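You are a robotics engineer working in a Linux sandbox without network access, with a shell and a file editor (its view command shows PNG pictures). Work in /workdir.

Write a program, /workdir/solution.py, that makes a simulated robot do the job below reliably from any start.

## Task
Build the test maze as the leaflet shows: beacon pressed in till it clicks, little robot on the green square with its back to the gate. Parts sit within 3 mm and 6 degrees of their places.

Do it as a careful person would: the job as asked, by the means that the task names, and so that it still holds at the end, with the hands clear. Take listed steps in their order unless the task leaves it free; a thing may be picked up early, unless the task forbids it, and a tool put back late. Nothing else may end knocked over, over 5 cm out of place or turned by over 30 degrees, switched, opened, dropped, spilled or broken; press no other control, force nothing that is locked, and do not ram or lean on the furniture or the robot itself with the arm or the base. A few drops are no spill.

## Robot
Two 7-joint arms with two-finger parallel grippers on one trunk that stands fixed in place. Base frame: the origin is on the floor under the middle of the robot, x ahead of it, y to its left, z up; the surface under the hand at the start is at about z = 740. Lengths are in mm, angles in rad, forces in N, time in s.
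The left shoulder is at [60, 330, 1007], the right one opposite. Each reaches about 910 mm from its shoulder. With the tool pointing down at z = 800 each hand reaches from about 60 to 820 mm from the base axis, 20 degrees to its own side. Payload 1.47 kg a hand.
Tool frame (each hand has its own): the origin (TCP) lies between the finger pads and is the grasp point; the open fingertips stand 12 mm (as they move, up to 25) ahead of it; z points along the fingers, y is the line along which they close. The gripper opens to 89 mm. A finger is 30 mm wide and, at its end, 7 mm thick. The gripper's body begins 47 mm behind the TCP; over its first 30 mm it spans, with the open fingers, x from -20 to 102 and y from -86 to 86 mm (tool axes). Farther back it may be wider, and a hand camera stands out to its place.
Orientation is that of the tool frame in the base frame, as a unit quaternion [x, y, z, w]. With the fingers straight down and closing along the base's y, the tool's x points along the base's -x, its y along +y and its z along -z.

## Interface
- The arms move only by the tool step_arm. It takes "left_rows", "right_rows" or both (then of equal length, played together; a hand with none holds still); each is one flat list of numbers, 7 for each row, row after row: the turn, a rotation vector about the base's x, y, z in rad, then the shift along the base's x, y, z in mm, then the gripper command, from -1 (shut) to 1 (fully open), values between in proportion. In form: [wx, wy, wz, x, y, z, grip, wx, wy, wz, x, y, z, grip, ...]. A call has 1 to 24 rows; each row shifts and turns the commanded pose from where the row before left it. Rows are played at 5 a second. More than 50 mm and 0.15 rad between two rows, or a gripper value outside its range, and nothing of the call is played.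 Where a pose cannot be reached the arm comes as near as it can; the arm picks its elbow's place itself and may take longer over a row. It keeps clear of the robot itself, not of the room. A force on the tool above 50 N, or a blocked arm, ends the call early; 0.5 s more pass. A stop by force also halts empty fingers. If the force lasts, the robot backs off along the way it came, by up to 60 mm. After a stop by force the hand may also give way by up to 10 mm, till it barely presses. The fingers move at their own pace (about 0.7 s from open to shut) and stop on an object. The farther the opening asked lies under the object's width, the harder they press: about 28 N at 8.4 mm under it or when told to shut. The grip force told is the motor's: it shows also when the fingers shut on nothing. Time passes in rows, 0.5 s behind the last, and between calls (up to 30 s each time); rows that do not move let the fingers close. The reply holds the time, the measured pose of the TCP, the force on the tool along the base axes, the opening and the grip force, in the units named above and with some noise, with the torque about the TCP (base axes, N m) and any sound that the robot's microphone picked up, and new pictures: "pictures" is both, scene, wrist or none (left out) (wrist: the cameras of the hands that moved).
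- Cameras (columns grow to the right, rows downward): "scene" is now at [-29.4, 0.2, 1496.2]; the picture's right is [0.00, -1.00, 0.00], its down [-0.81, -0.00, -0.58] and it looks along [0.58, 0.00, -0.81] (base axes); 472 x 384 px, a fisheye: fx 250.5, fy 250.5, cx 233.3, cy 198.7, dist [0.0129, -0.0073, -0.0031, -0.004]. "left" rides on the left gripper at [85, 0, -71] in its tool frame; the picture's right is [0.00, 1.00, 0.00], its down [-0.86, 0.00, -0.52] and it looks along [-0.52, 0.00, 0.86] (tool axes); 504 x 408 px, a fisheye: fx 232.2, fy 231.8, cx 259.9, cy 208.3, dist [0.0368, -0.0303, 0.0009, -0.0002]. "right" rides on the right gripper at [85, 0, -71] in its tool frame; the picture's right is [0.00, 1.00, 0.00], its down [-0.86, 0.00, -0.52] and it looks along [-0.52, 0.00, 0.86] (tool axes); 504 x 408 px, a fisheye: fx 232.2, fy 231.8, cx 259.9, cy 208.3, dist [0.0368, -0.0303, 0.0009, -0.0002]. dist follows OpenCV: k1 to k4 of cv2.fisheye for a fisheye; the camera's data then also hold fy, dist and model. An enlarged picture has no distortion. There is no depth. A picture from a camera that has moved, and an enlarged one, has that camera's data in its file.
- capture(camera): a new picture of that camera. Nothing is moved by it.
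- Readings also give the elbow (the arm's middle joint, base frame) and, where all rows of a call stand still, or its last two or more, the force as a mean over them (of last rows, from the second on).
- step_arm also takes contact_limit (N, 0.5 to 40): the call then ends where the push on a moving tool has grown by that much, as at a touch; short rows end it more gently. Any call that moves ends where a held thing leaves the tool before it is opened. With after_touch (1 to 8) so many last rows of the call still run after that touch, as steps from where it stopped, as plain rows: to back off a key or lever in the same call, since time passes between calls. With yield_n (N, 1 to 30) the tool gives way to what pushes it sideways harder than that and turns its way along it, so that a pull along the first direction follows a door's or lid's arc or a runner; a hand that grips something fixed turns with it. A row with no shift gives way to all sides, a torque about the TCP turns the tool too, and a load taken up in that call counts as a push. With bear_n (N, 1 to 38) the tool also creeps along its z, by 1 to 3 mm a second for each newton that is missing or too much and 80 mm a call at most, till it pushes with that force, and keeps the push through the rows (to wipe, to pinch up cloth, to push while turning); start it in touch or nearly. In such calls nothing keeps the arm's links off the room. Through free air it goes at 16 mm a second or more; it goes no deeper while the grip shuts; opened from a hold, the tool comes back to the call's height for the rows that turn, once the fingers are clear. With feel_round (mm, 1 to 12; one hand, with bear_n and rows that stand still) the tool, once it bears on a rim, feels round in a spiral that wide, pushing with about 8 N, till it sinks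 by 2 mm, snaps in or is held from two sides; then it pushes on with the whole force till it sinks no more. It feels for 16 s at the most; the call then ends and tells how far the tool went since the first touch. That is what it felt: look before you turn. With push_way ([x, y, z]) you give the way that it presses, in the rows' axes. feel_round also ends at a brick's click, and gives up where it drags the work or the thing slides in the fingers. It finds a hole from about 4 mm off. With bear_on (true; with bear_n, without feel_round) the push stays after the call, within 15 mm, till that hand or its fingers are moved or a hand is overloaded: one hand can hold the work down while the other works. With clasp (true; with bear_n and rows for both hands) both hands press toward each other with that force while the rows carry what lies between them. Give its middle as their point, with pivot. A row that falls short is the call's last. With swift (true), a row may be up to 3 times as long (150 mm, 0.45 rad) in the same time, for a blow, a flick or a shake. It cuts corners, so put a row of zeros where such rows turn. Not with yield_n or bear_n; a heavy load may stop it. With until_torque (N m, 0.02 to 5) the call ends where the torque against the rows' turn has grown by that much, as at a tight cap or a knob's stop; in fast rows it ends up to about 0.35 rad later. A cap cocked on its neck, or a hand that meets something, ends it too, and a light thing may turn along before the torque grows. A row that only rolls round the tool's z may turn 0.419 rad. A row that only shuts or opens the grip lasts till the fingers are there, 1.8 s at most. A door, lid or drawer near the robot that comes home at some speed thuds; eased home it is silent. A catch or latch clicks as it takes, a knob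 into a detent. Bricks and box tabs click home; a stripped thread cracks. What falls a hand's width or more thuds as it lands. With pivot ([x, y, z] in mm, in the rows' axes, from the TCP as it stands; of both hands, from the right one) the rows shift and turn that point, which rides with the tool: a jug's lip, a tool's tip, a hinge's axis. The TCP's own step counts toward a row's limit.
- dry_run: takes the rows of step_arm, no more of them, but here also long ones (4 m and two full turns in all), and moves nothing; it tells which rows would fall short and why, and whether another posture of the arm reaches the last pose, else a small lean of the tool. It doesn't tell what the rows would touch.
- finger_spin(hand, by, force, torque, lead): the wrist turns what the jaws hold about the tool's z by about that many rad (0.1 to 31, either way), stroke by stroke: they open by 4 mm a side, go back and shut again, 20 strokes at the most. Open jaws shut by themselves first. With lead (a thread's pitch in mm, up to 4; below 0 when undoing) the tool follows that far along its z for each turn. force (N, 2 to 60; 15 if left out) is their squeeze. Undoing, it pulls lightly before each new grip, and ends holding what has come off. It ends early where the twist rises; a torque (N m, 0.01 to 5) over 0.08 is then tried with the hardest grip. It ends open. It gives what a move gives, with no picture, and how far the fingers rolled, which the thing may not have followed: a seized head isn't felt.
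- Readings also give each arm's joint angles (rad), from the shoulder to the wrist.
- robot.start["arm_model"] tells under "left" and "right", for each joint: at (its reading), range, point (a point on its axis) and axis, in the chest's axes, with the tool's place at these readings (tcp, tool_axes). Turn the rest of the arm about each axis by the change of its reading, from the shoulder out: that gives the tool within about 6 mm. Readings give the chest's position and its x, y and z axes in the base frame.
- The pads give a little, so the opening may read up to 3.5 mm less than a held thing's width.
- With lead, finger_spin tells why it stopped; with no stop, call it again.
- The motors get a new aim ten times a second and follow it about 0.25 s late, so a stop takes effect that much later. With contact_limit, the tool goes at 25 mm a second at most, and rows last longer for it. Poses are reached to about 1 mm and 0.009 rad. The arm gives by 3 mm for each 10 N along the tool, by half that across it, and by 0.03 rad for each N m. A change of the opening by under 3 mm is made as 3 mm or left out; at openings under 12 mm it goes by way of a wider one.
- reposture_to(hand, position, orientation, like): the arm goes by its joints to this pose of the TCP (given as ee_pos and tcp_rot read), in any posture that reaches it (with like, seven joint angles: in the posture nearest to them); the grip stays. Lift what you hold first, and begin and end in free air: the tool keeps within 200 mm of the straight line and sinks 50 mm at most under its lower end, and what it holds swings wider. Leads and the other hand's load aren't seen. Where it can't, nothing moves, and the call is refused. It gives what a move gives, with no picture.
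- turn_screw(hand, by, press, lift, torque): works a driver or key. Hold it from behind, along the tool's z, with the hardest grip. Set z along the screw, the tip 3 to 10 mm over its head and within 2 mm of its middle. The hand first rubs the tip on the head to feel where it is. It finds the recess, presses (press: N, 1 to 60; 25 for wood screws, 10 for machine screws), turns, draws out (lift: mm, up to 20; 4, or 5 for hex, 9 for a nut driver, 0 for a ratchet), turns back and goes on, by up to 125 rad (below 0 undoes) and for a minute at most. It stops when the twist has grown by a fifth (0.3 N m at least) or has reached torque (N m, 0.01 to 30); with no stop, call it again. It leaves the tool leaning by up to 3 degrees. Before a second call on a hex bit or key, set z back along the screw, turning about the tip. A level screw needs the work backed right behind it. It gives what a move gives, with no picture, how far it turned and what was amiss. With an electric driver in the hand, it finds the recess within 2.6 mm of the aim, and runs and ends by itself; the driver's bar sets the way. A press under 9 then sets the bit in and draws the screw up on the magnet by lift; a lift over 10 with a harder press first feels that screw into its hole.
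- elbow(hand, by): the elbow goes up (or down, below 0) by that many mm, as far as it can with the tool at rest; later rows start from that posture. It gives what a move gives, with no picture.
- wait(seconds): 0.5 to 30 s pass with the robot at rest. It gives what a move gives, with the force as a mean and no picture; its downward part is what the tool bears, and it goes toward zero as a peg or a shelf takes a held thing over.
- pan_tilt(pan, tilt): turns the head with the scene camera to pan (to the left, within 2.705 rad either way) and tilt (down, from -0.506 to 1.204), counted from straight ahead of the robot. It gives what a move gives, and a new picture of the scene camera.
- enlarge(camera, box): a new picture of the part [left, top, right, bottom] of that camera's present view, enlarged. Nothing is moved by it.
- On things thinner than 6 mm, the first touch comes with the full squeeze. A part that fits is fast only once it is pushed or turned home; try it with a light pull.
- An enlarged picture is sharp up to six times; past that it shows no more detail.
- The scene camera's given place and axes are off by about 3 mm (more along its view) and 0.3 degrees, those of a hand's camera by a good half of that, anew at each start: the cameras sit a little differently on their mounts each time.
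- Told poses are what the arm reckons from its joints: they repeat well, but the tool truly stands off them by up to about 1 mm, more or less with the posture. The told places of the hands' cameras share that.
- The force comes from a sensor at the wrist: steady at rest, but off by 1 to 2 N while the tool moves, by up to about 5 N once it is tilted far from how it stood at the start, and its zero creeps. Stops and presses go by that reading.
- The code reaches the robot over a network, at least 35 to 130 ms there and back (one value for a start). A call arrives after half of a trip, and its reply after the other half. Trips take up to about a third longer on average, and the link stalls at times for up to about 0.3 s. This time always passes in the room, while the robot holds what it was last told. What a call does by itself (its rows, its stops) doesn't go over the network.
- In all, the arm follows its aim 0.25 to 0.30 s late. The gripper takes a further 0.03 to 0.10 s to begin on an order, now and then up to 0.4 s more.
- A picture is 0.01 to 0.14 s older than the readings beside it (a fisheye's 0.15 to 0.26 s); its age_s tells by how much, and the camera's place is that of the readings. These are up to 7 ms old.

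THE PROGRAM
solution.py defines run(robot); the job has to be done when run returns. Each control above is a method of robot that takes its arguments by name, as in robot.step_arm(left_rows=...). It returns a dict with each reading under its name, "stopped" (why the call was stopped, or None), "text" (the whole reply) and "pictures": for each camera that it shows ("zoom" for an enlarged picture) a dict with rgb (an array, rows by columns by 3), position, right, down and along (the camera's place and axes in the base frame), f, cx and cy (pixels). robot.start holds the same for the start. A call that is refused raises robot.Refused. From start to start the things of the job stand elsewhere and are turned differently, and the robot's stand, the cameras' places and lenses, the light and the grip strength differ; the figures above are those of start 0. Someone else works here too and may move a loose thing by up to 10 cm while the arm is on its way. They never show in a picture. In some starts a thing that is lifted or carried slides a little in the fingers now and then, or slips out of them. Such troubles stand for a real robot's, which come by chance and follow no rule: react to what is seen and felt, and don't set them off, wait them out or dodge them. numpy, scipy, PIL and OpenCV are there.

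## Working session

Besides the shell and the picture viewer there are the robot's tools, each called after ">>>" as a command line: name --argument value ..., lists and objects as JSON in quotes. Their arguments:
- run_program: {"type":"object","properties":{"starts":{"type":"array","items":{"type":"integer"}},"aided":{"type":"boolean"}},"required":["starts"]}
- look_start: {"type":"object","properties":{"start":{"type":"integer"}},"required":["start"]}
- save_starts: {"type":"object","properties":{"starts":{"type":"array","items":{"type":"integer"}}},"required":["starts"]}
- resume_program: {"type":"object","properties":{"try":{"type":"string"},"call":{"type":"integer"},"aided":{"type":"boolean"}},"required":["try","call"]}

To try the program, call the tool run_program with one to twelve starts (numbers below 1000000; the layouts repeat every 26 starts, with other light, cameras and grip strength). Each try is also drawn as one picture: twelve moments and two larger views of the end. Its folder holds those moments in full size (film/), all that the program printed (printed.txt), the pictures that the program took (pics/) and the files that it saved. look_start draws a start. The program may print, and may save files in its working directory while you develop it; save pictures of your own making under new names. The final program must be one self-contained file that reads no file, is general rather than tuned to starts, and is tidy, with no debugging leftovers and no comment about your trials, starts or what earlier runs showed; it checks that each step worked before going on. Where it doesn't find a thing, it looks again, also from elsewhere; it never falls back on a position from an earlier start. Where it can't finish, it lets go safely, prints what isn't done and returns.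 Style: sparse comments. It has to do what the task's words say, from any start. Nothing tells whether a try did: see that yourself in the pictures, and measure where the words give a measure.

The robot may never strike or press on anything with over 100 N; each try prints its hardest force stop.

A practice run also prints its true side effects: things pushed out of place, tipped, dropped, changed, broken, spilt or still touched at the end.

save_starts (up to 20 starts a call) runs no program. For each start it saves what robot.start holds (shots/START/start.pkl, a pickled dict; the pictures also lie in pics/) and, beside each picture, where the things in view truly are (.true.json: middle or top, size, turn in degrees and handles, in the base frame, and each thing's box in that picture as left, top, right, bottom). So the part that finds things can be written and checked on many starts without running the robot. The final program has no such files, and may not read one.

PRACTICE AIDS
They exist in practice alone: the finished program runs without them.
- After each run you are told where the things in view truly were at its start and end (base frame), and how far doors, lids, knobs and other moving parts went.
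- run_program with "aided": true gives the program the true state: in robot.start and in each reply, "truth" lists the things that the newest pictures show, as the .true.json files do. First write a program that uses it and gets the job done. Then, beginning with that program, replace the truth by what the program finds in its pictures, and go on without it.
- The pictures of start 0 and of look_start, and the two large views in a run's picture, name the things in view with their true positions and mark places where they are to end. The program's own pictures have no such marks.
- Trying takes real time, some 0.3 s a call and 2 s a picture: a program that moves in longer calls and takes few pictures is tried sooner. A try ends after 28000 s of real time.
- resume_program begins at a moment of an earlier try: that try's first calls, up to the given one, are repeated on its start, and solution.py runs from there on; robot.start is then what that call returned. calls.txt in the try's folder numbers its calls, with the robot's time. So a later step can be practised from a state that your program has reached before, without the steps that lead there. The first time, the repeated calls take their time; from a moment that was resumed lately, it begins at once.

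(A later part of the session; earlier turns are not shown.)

```bash
cd /workdir && ls && wc -l src/*.py && cat dev/brief.sh && sh dev/brief.sh runs/050_start40 | head -150
```

```text
dev
old
pics
runs
shots
solution.py
src
start0
   117 src/10_geometry.py
   301 src/20_shapes.py
   375 src/30_vision.py
   146 src/40_arm.py
   406 src/45_scene.py
   174 src/50_rig.py
   341 src/60_plan.py
   692 src/70_job.py
  2552 total
#!/bin/sh
for d in "$@"; do echo == $d; grep -v '^   \[k\|  board\|  descend\|  load\|  seen\|  carried\| aim \|  grip\|  release\|  fits\| placed\| dip\| seat\|  bear\|^survey\|heard: snap\|held thing left' $d/debug.txt | cut -c1-150 | grep -v "^MOVE [a-z]* at \[[-0-9, ]*\] 0 \[('[a-z]*', [0-9]*, 0, [0-5]\.[0-9])\]"; done
== runs/050_start40
MOVE beacon at [705, 448, 752] 90 [('left', 24, 0, 6.3)] 305.0
MOVE wall at [526, -195, 763] 8 [('right', 10, 0, 0.3)] 463.8
      >> heard: thud
!! The wall slipped out.
MOVE wall at [538, -63, 759] 90 [('right', 36, 0, 2.4), ('right', 74, 0, 5.5), ('right', 10, 0, 0.3)] 514.7
MOVE wall at [648, 175, 788] 44 [('left', 36, 0, 13.4), ('left', 74, 0, 7.1), ('left', 10, 0, 2.0)] 565.0
!! No way was found to bring a wall.
!! No way was found to bring a wall.
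!! The beacon cannot be pressed.
!! The beacon cannot be pressed.
MOVE wall at [658, 170, 791] 40 [('left', 10, 0, 1.1)] 732.5
      >> heard: pop
MOVE wall at [734, -328, 763] 9 [('right', 10, 0, 0.4)] 874.6
MOVE wall at [525, -424, 746] 90 [('right', 74, 0, 5.3), ('right', 10, 0, 0.3)] 929.7
MOVE wall at [525, -423, 745] 90 [('right', 74, 0, 6.3), ('right', 10, 0, 0.3)] 947.8
      >> heard: thud
!! The wall slipped out.
MOVE wall at [539, -408, 746] 90 [('right', 74, 0, 6.2), ('right', 10, 0, 0.2)] 997.8
MOVE wall at [539, -408, 745] 90 [('right', 74, 0, 5.9), ('right', 10, 0, 0.3)] 1016.5
MOVE wall at [539, -409, 745] 90 [('right', 36, 0, 1.3), ('right', 74, 0, 5.5), ('right', 10, 0, 0.3)] 1039.3
MOVE wall at [525, -451, 745] 90 [('right', 74, 0, 6.3), ('right', 10, 0, 0.2)] 1093.6
MOVE wall at [793, -154, 746] 90 [('right', 74, 0, 4.1), ('right', 74, 0, 5.5), ('left', 10, 0, 0.6)] 1193.4
!! No way was found to bring a wall.
MOVE wall at [792, -153, 745] 90 [('right', 74, 0, 4.2), ('right', 74, 0, 5.7), ('left', 10, 0, 0.4)] 1225.5
MOVE wall at [793, -154, 749] 100 [('right', 74, 0, 5.4), ('right', 74, 0, 6.5), ('right', 10, 0, 0.3)] 1237.0
MOVE wall at [792, -155, 745] 90 [('right', 74, 0, 4.2), ('right', 74, 0, 5.7), ('left', 10, 0, 0.4)] 1248.7
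MOVE wall at [525, -450, 745] 90 [('right', 74, 0, 7.5), ('left', 10, 0, 0.5)] 1298.7
!! real 1626 cpu 315 calls 908 clock 1506
```

```bash
cd /workdir && cat src/70_job.py
```

```text
# ---------------------------------------------------------------- the job

WALLS = [((0, 1), (1, 1)), ((2, 0), (2, 1)), ((2, 1), (2, 2)), ((1, 2), (2, 2)), ((1, 2), (1, 3)), ((2, 3), (2, 4))]
# How far each part goes down into the board or between its posts.
ENTRY = {'post': PEG, 'beacon': PEG, 'wall': HEIGHT, 'gate': HEIGHT, 'robot': 0.0}
# A wall's way into its grooves: shift toward the leading end, height over the posts, and that end's dip in degrees.
DIP = ((-1.5, 5.5, 4.5), (-1.5, 0.3, 4.5), (1.5, 0.3, 4.5), (1.5, -2.3, 0), (0, -5, 0))
MOST_MOVES, MOST_SETBACKS = 120, 12


def steps_of(walls):
    """The leaflet's steps: the kind of part, and its places in the board's frame from left to right."""
    slots = sorted((slot(*link) for link in walls), key=lambda pose: -pose[1, 3])
    return [('post', [frame(node(*n)) for n in sorted(HOLES, key=lambda n: n[1])]), ('beacon', [frame(SOCKET)]),
            ('wall', slots[:3]), ('wall', slots[3:]), ('robot', [frame(START + 0.7 * X)]), ('gate', [slot(*GATEWAY)])]


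def spot_of(goal):
    return round(goal[0, 3]), round(goal[1, 3])


class Job:
    def __init__(self, robot):
        self.rig, self.Refused = Rig(robot), robot.Refused
        self.parked = {hand: arm.postures(pointing_down((230, 480 * arm.side, 1120), 90 * arm.side)[None])[0][0]
                       for hand, arm in self.rig.arms.items()}
        self.steps = steps_of(WALLS)
        self.scene = self.planner = self.load = self.unsure_of = None
        self.calibrated, self.touch_ups, self.approaches = set(), collections.Counter(), 0
        self.surveyed = self.doubt = self.reviewed = False

    # ------------------------------------------------------------ moving

    def body(self, hand):
        """The hand and its load as boxes in the tool's frame."""
        boxes, halves = hand_boxes(self.rig.width(hand))
        if self.load and self.load.hand == hand:
            shape = SHAPES[self.load.kind]
            return np.vstack([boxes, inverse(self.load.grasp) @ shape.boxes]), np.vstack([halves, shape.halves])
        return boxes, halves

    def travel(self, hand, joints):
        """Brings an arm to a posture through free air, with the other arm out of the way."""
        for other in HANDS:
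            if other != hand:
                self.park(other)
        self.go(hand, joints)

    def park(self, hand):
        if apart(self.rig.tool(hand), self.rig.arms[hand].tool(self.parked[hand])) > 20:
            self.go(hand, self.parked[hand])

    def go(self, hand, joints):
        self.rise(hand)
        for attempt in range(4):
            try:
                start, others = self.rig.joints(hand), self.scene.things()
                for posture in self.planner.path(hand, start, joints, self.body(hand), others, not attempt):
                    stopped = self.rig.reposture(hand, posture)
                    self.check_load()
                    if stopped:
                        raise Trouble('the arm was stopped on its way')
                return
            except self.Refused:
                log('refused')
                self.rise(hand, extra=60 * (attempt + 1))
        raise Trouble('the arm refuses the way')

    def carry(self, tool):
        """Brings the load over a pose of the tool: low and straight if the arm can, else by its joints."""
        rig, hand = self.rig, self.load.hand
        end = self.planner.hover(hand, tool, self.load.width, self.load)
        for track in self.planner.tracks(hand, rig.joints(hand), end, tool, self.body(hand), self.scene.things()):
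            if rig.can_trace(hand, np.vstack([track, tool[None]])):
                stopped = rig.trace(hand, track, 22)
                self.check_load()
                log('  carried', stopped, apart(track[-1], rig.tool(hand)), rig.joints(hand) - end)
                self.doubt |= bool(stopped)
                if apart(track[-1], rig.tool(hand)) < 5:
                    return
                break
            log('  dry run fails')
        log('  by joints')
        self.go(hand, end)
        rig.rest(hand, 2)
        self.check_load()

    def settle(self, hand, pose, **options):
        """Moves straight to a pose."""
        for _ in range(3):
            stopped = self.rig.glide(hand, pose, **options)
            self.check_load()
            if stopped:
                raise Trouble('the hand met something')
            if apart(pose, self.rig.aims[hand]) < 0.2:
                return
        raise Trouble('the hand fell short')

    def push(self, hand, *poses, limit, pace):
        """Moves through poses until a touch, and eases off there. Says whether it was stopped."""
        stopped = self.rig.glide(hand, *poses, pace=pace, contact_limit=limit)
        self.check_load()
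        self.rig.ease(hand)
        return bool(stopped)

    def descend(self, hand, pose, limit=8.0, pace=5.0):
        """Goes over a pose and down to it along the pads, until a touch. Gives how far it stays short."""
        rig, up = self.rig, way_up(pose)
        over = shifted(pose, up * max((rig.aims[hand] - pose)[2, 3], 0) / up[2])
        if apart(over, rig.aims[hand]) > 0.3:
            self.settle(hand, over, pace=10)
        for _ in range(3):
            before = rig.aims[hand]
            stopped = self.push(hand, pose, limit=limit, pace=pace)
            short = (rig.aims[hand] - pose)[2, 3]
            if not stopped or short < 4 or (before - rig.aims[hand])[2, 3] < 1.5:
                break
        log('  descend', bool(stopped), (rig.tool(hand) - pose)[:3, 3])
        return short

    def bear_down(self, hand, most):
        """Pushes down till a click or a force, step by step and making up for the arm's give aside."""
        rig = self.rig
        spot, free, clicked = rig.tool(hand), rig.force(hand), rig.clicked
        for _ in range(16):
            force = rig.force(hand) - free
            if rig.clicked != clicked or force[2] > most or (spot - rig.tool(hand))[2, 3] > 12:
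                break
            aside = ((spot - rig.tool(hand))[:3, 3] + 0.4 * force) * (1, 1, 0)
            rig.shift(hand, aside - 2.5 * Z, contact_limit=20)
            log('  bear', (rig.tool(hand) - spot)[:3, 3], rig.force(hand) - free, (rig.aims[hand] - spot)[:3, 3])
        rig.ease(hand)
        self.check_load()

    def rise(self, hand, pace=12.0, extra=0.0):
        """Lifts the hand, along its pads, until it and its load are above all that is low."""
        for _ in range(4):
            tool, (boxes, halves) = self.rig.tool(hand), self.body(hand)
            lack, up = self.planner.clear_level(self.load) + extra - bottoms(tool @ boxes, halves).min(), way_up(tool)
            if lack < 5:
                return
            self.rig.shift(hand, up * lack / up[2], pace=pace)
            self.check_load()
        if lack > 20:
            raise Trouble('the hand could not rise')

    def check_load(self):
        if self.load and self.rig.width(self.load.hand) < self.rig.openings[self.load.hand] + 2:
            kind, self.unsure_of, self.load = self.load.kind, self.held()[0].middle, None
            raise Trouble(f'the {kind} slipped out')

    # ------------------------------------------------------------ looking

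    def tiles(self, camera, xs, ys, level):
        return [self.rig.look(camera, combinations(x, y, (level - 10, level + 30)))
                for x in zip(xs, xs[1:]) for y in zip(ys, ys[1:])]

    def tiled(self, camera, xs, ys, level):
        return mosaic(self.tiles(camera, xs, ys, level), level, (xs[0], xs[-1]), (min(ys), max(ys)), 0.85)

    def overview(self):
        """The whole table from the head, with both arms aside."""
        self.rig.aim_head(RNG.uniform(-0.1, 0.1) * self.doubt, 0.8)
        view = self.tiled('scene', (270, 560, 960), np.linspace(-640, 640, 5), 750)
        self.rig.gains['scene'] *= balance(view)
        return view

    def hold_camera(self, hand, eye):
        """Brings a hand's camera to about this place, looking down and outward."""
        options = combinations((110, 60, 0, -30, -60, -100, -150, -220), (0, -40), (0, 15, 22, 30, 38), (0, 45, 90))
        tools = turn(Y, -options[:, 2]) @ pointing_down((0, 0, 0), (90 - options[:, 3]) * self.rig.arms[hand].side)
        tools[:, :3, 3] = eye + options[:, :2] @ [X, Z] - (tools @ self.rig.mounts[hand])[:, :3, 3]
        joints, cost = self.planner.reach(hand, tools, self.scene.things(), 0)
        boxes, halves = hand_boxes(FULL_OPEN)
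        cost += unless(clearance(tools[:, None] @ boxes, halves, self.scene.things(), 20.0) > 19, 0)
        if not np.isfinite(cost).any():
            raise Trouble('a view is out of reach')
        self.travel(hand, joints[(cost + abs(options) @ (1 / 100, 1 / 170, 1 / 35, 1 / 20)).argmin()])
        self.rig.grip(hand, FULL_OPEN)

    def overlook(self, hand, eye, xs):
        """One side of the table from a hand's camera."""
        self.hold_camera(hand, eye)
        if hand not in self.calibrated and self.rig.calibrate(hand):
            self.calibrated.add(hand)
        view = self.tiled(hand, xs, self.rig.arms[hand].side * np.array((-60, 160, 380, 620)), self.scene.table + 10)
        view.mark(self.scene.fixtures + view.hand)
        self.rig.gains[hand] *= balance(view)
        view.known[:] = 0
        return view

    def find_board(self):
        for hand in HANDS:
            self.rig.reposture(hand, self.parked[hand])
        view = self.overview()
        grid = combinations(range(470, 780, 7), range(-231, 232, 7), [740 + SLAB], range(-12, 13, 3))
        board = locate('board', [view], frame(grid[:, :3]) @ turn(Z, grid[:, 3]), (3, 3, 0.1, 0.02, 0.02, 1))
        if board is None:
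            raise Trouble('the board is not to be seen')
        self.scene = Scene(board)
        self.scene.find_edges(view)
        self.scene.find_fixtures([view])
        self.planner = Planner(self.rig.arms, self.scene, self.parked)
        return view

    def survey(self):
        """Finds the fixtures and all loose parts afresh, from the head and from both hands."""
        overview = None if self.scene else self.find_board()
        scene, views = self.scene, []
        x, y, _ = scene.board.pose[:3, 3]
        elsewhere = RNG.uniform(-1, 1, 3) * (50, 90, 30) * (overview is None)
        for hand in HANDS:
            side = y / 2 + 160 * self.rig.arms[hand].side
            for eye, xs in (((x + 100, side, 440), (400, 680, 960)), ((440, side, 400), (260, 600))):
                views.append(self.overlook(hand, eye + elsewhere + scene.table * Z, xs))
        if overview is None:
            self.park(HANDS[-1])
            overview = self.overview()
        views = [overview] + views
        boards = [scene.follow_board([view], search=8) for view in views]
        sure = [board for board in boards[1::2] if board is not None]
        if not sure:
            raise Trouble('the board does not show well')
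        scene.move_board(levelled(np.mean(sure, 0)))
        scene.table = scene.board.pose[2, 3] - SLAB
        for view, board in zip(views, boards):
            if board is not None:
                view.pose = scene.board.pose @ inverse(board) @ view.pose
        scene.parts = scene.placed()
        scene.find_fixtures([views[0], views[1], views[3]])
        scene.discover(views)
        self.surveyed = True
        keep('survey', views, scene)
        log('survey', scene.board.pose[:3, 3], [f.kind for f in scene.fixtures], [(str(p), round(float(lean(p.pose))), round(float(p.quality), 2)) for p in scene.loose()])

    def inspect(self, hand, point, radius):
        view = self.rig.look(hand, around(point, radius, 40))
        keep('before', [view], self.scene, self.held(), draw=False, point=point, radius=radius)
        self.scene.update(view, point, radius, self.held())
        keep('inspect', [view], self.scene, self.held())

    def look_round(self, point):
        """Goes to see what lies round a point."""
        point = np.r_[point[:2], self.scene.table + SLAB]
        hand = HANDS[int(point[1] < 0)]
        self.hold_camera(hand, point + (0, -70 * self.rig.arms[hand].side, 270) + RNG.uniform(-40, 40, 3) * (1, 1, 0))
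        for radius in (170, 80):
            self.inspect(hand, point, radius)

    def sight_board(self, views):
        board = self.scene.follow_board(views, self.held())
        if board is not None:
            self.scene.move_board(board)

    def review(self):
        """Looks over the maze from either side. A part that isn't as it was left counts as loose again."""
        scene, unseen = self.scene, self.scene.placed()
        x, y, z = scene.board.pose[:3, 3]
        for hand in HANDS:
            if unseen:
                self.hold_camera(hand, np.array([x - 150, y + 10 * self.rig.arms[hand].side, z + 270]))
                views = self.tiles(hand, x + np.array([-140, 0, 140]), y + np.array([-180, 0, 180]), z + 10)
                self.sight_board(views)
                unseen = [part for part in unseen if not scene.seated(part, part.goal, views)]
                keep('review', views, scene)
        for part in unseen:
            part.goal = None
        self.doubt, self.reviewed = False, True

    def held(self):
        if not self.load:
            return []
        return [Thing(self.load.kind, self.rig.tool(self.load.hand) @ inverse(self.load.grasp))]

    def measure_load(self):
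        """Corrects the grasp by how the part shows between the fingers. Gives the view, if it showed well."""
        move = self.load
        for _ in range(2):
            part, tool = self.held()[0], self.rig.tool(move.hand)
            view = self.rig.look(move.hand, around(part.middle, part.shape.radius + 8, part.shape.radius + 4))
            pose, share = fit_held(part, view, tool[:3, :3], self.scene.things())
            log('  load', difference(pose, part.pose)[0] @ tool[:3, :3], np.degrees(difference(pose, part.pose)[1] @ tool[:3, :3]), '%.2f' % share)
            keep('load', [view], None, [Thing(part.kind, pose)], [part], self.scene)
            if share > 0.35:
                move.grasp = inverse(pose) @ tool
                return view
            self.rig.rest(move.hand, 3)
            self.check_load()
        return None

    # ------------------------------------------------------------ taking and setting down

    def find_again(self, kind, pose):
        """The loose part of a kind that is at about this pose, if there is one."""
        for part in self.scene.loose(kind):
            off, turned = misfit(kind, part.pose, pose)
            if off < 10 and turned < 9:
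                part.pose = nearest_twin(kind, part.pose, pose)
                return part
        if kind in self.scene.lacking():
            self.unsure_of = pose[:3, 3]
        return None

    def take(self, part, move):
        """Looks at a part from close by and grips it. Says whether it was where the move has it."""
        rig, hand, planned = self.rig, move.hand, part.pose
        part.misses.append(move.tool_at(planned))
< truncated lines 308-383 >
...ol, 8 * Z), 5) > 2 and known):
            self.planner.taken.append(spot)
            raise Trouble(f'something is in the way of the {move.kind}')
        self.measure_load()
        self.descend(move.hand, shifted(move.target @ move.grasp, -5 * Z), 3, 1)

    def put(self):
        move, hand, self.reviewed = self.load, self.load.hand, False
        self.rise(hand, 6)
        self.carry(move.target @ move.grasp)
        if move.goal is None:
            self.set_down()
            self.inspect(hand, self.let_go().middle, 90)
        else:
            self.insert()
            if move.kind == 'beacon' and not self.rig.clicked:
                self.bear_down(hand, 25)
            self.touch_ups[spot_of(move.goal)], proud = 0, self.proud()
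            self.check_place(hand, self.let_go(), move.goal, proud)

    def unload(self):
        self.rise(self.load.hand)
        self.load = self.planner.unloading(self.load, self.held()[0].pose, self.scene.things())
        self.put()

    # ------------------------------------------------------------ fitting parts in

    def aim(self):
        """Holds the load just over its place, by what the hand's camera shows of both."""
        move, rig = self.load, self.rig
        for _ in range(5):
            wide = rig.look(move.hand, around((self.scene.board.pose @ move.goal)[:3, 3] + 15 * Z, 130, 20))
            close = self.measure_load()
            if close is None:
                raise Trouble(f'the {move.kind} does not show well in the hand')
            self.sight_board([wide, close])
            keep('aim', [wide], None, [self.scene.board] + self.held(), (), self.scene)
            seated = self.scene.board.pose @ move.goal @ move.grasp
            if not np.isfinite(self.planner.room(seated[None], move.width, self.scene.things(), RELEASE_GAPS)[1][0]):
                raise Trouble(f'the {move.kind} sits badly in the hand')
            pose = shifted(seated, (ENTRY[move.kind] + 5) * Z)
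            log(' aim', (pose - rig.aims[move.hand])[:3, 3], np.degrees(difference(pose, rig.aims[move.hand])[1]))
            if apart(pose, rig.aims[move.hand]) < 3:
                self.settle(move.hand, pose)
                return
            if (pose - rig.aims[move.hand])[2, 3] > 0:
                self.settle(move.hand, pose, pace=5)
            elif self.descend(move.hand, pose) > 2:
                rig.shift(move.hand, 10 * Z)
        raise Trouble(f'the {move.kind} could not be held over its place')

    def proud(self):
        """How far the load stands above its place."""
        return (self.held()[0].pose - self.scene.board.pose @ self.load.goal)[2, 3]

    def lower(self, limit):
        """Lowers the load straight into its place, until it bears."""
        hand = self.load.hand
        self.push(hand, shifted(self.rig.aims[hand], -(self.proud() + 3 + limit / 2) * Z), limit=limit, pace=2)
        log(' seat', limit, (self.held()[0].pose - self.scene.board.pose @ self.load.goal)[:3, 3], self.rig.force(hand))

    def plug_in(self, bias):
        """Puts a peg into its hole, feeling for the hole if it lands on the rim. Says whether it is in."""
        hand = self.load.hand
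        if bias:
            self.rig.shift(hand, 2.5 * bias * unit(np.cross(self.rig.tool(hand)[:3, 1], Z)))
        self.lower(9)
        if self.proud() > 4:
            self.rig.feel_for_hole(hand)
            self.check_load()
            self.measure_load()
            log(' felt', (self.held()[0].pose - self.scene.board.pose @ self.load.goal)[:3, 3])
        return self.proud() < 4

    def slot_in(self, bias):
        """Dips one end of a wall into its groove, then levels the other into its own. Says whether it is in."""
        move = self.load
        top = self.scene.board.pose @ move.goal @ frame(HEIGHT * Z)
        end = 1 if (abs(apply(move.goal, PITCH / 2 * X[None])[0, :2]) < (PITCH, 1.5 * PITCH)).all() else -1
        way = [top @ frame((bias + shift * end, 0, z)) @ turn(Y, dip * end) @ move.grasp for shift, z, dip in DIP]
        self.push(move.hand, *way, limit=9, pace=1.5)
        self.measure_load()
        log(' dip', bias, end, (self.held()[0].pose - top)[:3, 3], lean(self.held()[0].pose), self.rig.force(move.hand))
        if self.proud() > HEIGHT - 3 or lean(self.held()[0].pose) > 3:
            return False
        for limit in (8, 13):
            if self.proud() > 2:
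                self.lower(limit)
        return self.proud() < HEIGHT - 8

    def insert(self):
        """Brings the load into its place, and tries anew where it catches."""
        move = self.load
        for bias in (0, 1.5, -1.5, 0):
            self.aim()
            if move.kind == 'robot':
                self.lower(3)
                done = self.proud() < 2.5
            else:
                done = self.plug_in(bias) if ENTRY[move.kind] == PEG else self.slot_in(bias)
            if done:
                return
            self.doubt |= self.proud() < ENTRY[move.kind] - 3
            self.rig.shift(move.hand, (ENTRY[move.kind] + 5 - self.proud()) * Z, pace=3)
            self.check_load()
        raise Trouble(f'the {move.kind} does not go in')

    def check_place(self, hand, part, goal, proud=0.0):
        """Notes a part as placed if the hand's camera shows it there and the hand didn't feel it stand proud."""
        wide = self.rig.look(hand, around(part.middle, 130, 20))
        close = self.rig.look(hand, around(part.middle, part.shape.radius + 15, part.shape.radius))
        self.sight_board([wide, close])
        keep('placed', [close], None, [Thing(part.kind, self.scene.board.pose @ goal)], (), self.scene)
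        if proud < 3.5 and self.scene.seated(part, goal, [close]):
            part.goal, part.pose = goal, self.scene.board.pose @ goal
        else:
            part.goal = None
            self.scene.update(wide, part.middle, 90)

    def standing_in(self, kind, goal):
        """The part that stands in a place, home or not, if there is one."""
        place = self.scene.board.pose @ goal
        for part in self.scene.parts:
            if part.kind == kind and misfit(kind, part.pose, place)[1] < 8:
                offset = part.middle - apply(place, part.shape.middle[None])[0]
                if norm(offset[:2]) < 4 and -3 < offset[2] < max(ENTRY[kind] - 2, 3):
                    return part
        return None

    def is_home(self, part):
        return part.goal is not None and (part.kind != 'beacon' or self.rig.clicked)

    def press_home(self, kind, goal):
        """Looks at a part that stands in its place and, unless it is home, presses on it with the shut fingers."""
        rig, planner, part = self.rig, self.planner, self.standing_in(kind, goal)
        place, others = self.scene.board.pose @ goal, self.scene.things(part)
        top = part.shape.corners[:, 2].max() * Z
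        yaws, tilts = combinations(range(0, 360, 30), (0, -10, 10, -20, 20)).T
        tools = place @ pointing_down(top, yaws) @ turn(Y, tilts) @ frame(-fingertip(0) * Z)
        costs = np.array([planner.reach(hand, tools, others, 70)[1] for hand in HANDS]) + (tilts / 12) ** 2
        costs += planner.room(tools, 0, others, RELEASE_GAPS)[1]
        if not np.isfinite(costs).any():
            raise Trouble(f'the {kind} cannot be pressed')
        k, i = np.unravel_index(costs.argmin(), costs.shape)
        hand = HANDS[k]
        self.travel(hand, planner.hover(hand, tools[i], FULL_OPEN))
        rig.grip(hand, FULL_OPEN)
        self.check_place(hand, part, goal)
        part = self.standing_in(kind, goal)
        if part and self.is_home(part):
            self.touch_ups[spot_of(goal)] = 0
        if part is None or self.is_home(part):
            return
        tool = self.scene.board.pose @ goal @ inverse(place) @ tools[i]
        rig.grip(hand, 0)
        self.descend(hand, shifted(tool, (max((part.pose - place)[2, 3], 0) + 6) * Z))
        self.push(hand, shifted(tool, -10 * Z), limit=6, pace=1.5)
        self.bear_down(hand, 35 if kind == 'beacon' else 12)
        log(' press', (rig.tool(hand) - tool)[:3, 3], rig.force(hand), rig.clicked)
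        proud = (rig.tool(hand) - tool)[2, 3]
        self.rise(hand)
        rig.open(hand)
        self.check_place(hand, part, goal, proud)

    def slide_home(self, kind, goal):
        """Grips a part that stands a little off its place and slides it there."""
        part = self.standing_in(kind, goal)
        moves, _ = self.planner.route(part, self.scene.board.pose @ goal, self.scene.things(part), 0)
        if moves and self.take(part, moves[0]):
            hand = self.load.hand
            for _ in range(3):
                pose = self.held()[0].pose
                step = np.hstack(difference(self.scene.board.pose @ goal, pose)) * (1, 1, 0, 0, 0, 1)
                log('  slide', step)
                if norm(step[:2]) + 20 * abs(step[5]) > 0.4:
                    self.settle(hand, nudged(self.rig.aims[hand], step, pose[:3, 3]), pace=1)
            self.check_place(hand, self.let_go(), goal)

    # ------------------------------------------------------------ the order of work

    def open_places(self, step):
        kind, goals = step
        return [goal for goal in goals if spot_of(goal) not in [spot_of(part.goal) for part in self.scene.placed(kind)]]

    def aside(self, part):
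        others = self.scene.things(part)
        picks, rests = self.planner.picks(part, others), STANDING[part.kind] + LYING[part.kind]
        return self.planner.set_asides(part.kind, picks, others, rests)[:1]

    def choose(self, step):
        """The part to move next for a step, and how."""
        scene, kind = self.scene, step[0]
        strays = [part for part in scene.loose() if scene.on_board(part)]
        for part in strays:
            moves = self.aside(part) if part.kind != kind else []
            if moves:
                return part, moves
        parts = sorted(scene.loose(kind), key=lambda part: -part.middle[1])
        for group in ([part for part in parts if part in strays], parts):
            plans = []
            for stops, part in itertools.product((0, 2), group):
                others, rank = scene.things(part), parts.index(part)
                places = [scene.board.pose @ goal for goal in self.open_places(step)]
                gaps = part_clearance(kind, np.array(places), [p for p in scene.loose() if p in others], sweep=80 * Z)
                places = list(itertools.compress(places, gaps > 2))
                if places:
                    moves, cost = self.planner.route(part, places[min(rank, len(places) - 1)], others, stops)
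                    if moves:
                        moves[-1].goal = inverse(scene.board.pose) @ moves[-1].target
                        plans.append((cost + 3 * (rank >= len(places)), part, moves))
                        if plans[-1][0] < GOOD_MOVE + stops * EXTRA_MOVE:
                            break
            if plans:
                return min(plans, key=lambda plan: plan[0])[1:]
        # Nothing can be brought as things lie, so a neighbour is moved out of the way.
        nearness = {p: min((norm(p.middle - q.middle) for q in parts if q is not p), default=np.inf)
                    for p in scene.loose()}
        for part in sorted(nearness, key=nearness.get):
            moves = self.aside(part) if nearness[part] < 150 else []
            if moves:
                return part, moves
        if parts:
            self.unsure_of = RNG.choice(parts + strays).middle
        raise Trouble(f'no way was found to bring a {kind}')

    def unfinished(self):
        """The kind and the place of a part that stands in its place but isn't known to be home."""
        for kind, goals in self.steps:
            for goal in goals:
                part = self.standing_in(kind, goal)
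                if part and not self.is_home(part) and self.touch_ups[spot_of(goal)] < 2:
                    return kind, goal
        return None

    def advance(self):
        """Does the next thing that is due. Says whether there was any."""
        if self.load:
            self.unload()
        elif not self.surveyed:
            self.survey()
        elif self.unsure_of is not None:
            point, self.unsure_of = self.unsure_of, None
            self.look_round(point)
            self.surveyed = not self.scene.lacking()
        elif self.doubt:
            self.review()
        elif self.unfinished():
            kind, goal = self.unfinished()
            self.touch_ups[spot_of(goal)] += 1
            (self.slide_home if kind == 'robot' else self.press_home)(kind, goal)
        elif any(map(self.open_places, self.steps)):
            step = next(filter(self.open_places, self.steps))
            if not self.scene.loose(step[0]):
                self.surveyed = False
                raise Trouble(f'a {step[0]} is not to be seen')
            part, moves = self.choose(step)
            log('MOVE', part, round(lean(part.pose)), [(m.hand, int(m.width), int(m.swing), round(float(m.cost), 1)) for m in moves], self.rig.now['clock'])
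            if self.take(part, moves[0]):
                self.doubt |= self.scene.on_board(part)
                self.put()
        elif not self.reviewed:
            self.review()
        else:
            return False
        return True

    def build(self):
        best, setbacks = 0, 0
        for _ in range(MOST_MOVES):
            try:
                if not self.advance():
                    return
            except Exception as trouble:
                print(f'{str(trouble).capitalize()}.')
                setbacks += 1
                self.doubt = True
                self.surveyed &= setbacks % 4 > 0
            if self.scene and len(self.scene.placed()) > best:
                best, setbacks = len(self.scene.placed()), 0
            if setbacks > MOST_SETBACKS:
                return

    def leave(self):
        """Sets down what is still held, takes the hands away and tells what isn't done."""
        if self.scene is None:
            print('Nothing is built.')
            return
        for action in (self.unload, self.drop_low):
            if self.load:
                    action()
        for hand in HANDS:
            with contextlib.suppress(Trouble, self.Refused):
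                self.park(hand)
        missing = collections.Counter(step[0] for step in self.steps for _ in self.open_places(step))
        if missing:
            print('Not in place: ' + ', '.join(f'{count} x {kind}' for kind, count in missing.items()) + '.')
        if not self.rig.clicked:
            print('The beacon was not heard to click.')

    def drop_low(self):
        hand, part = self.load.hand, self.held()[0]
        self.descend(hand, shifted(self.rig.aims[hand], (self.scene.table - lowest(part.kind, part.pose)) * Z), 3, 2)
        self.let_go()


def run(robot):
    job = Job(robot)
    job.build()
    job.leave()
```

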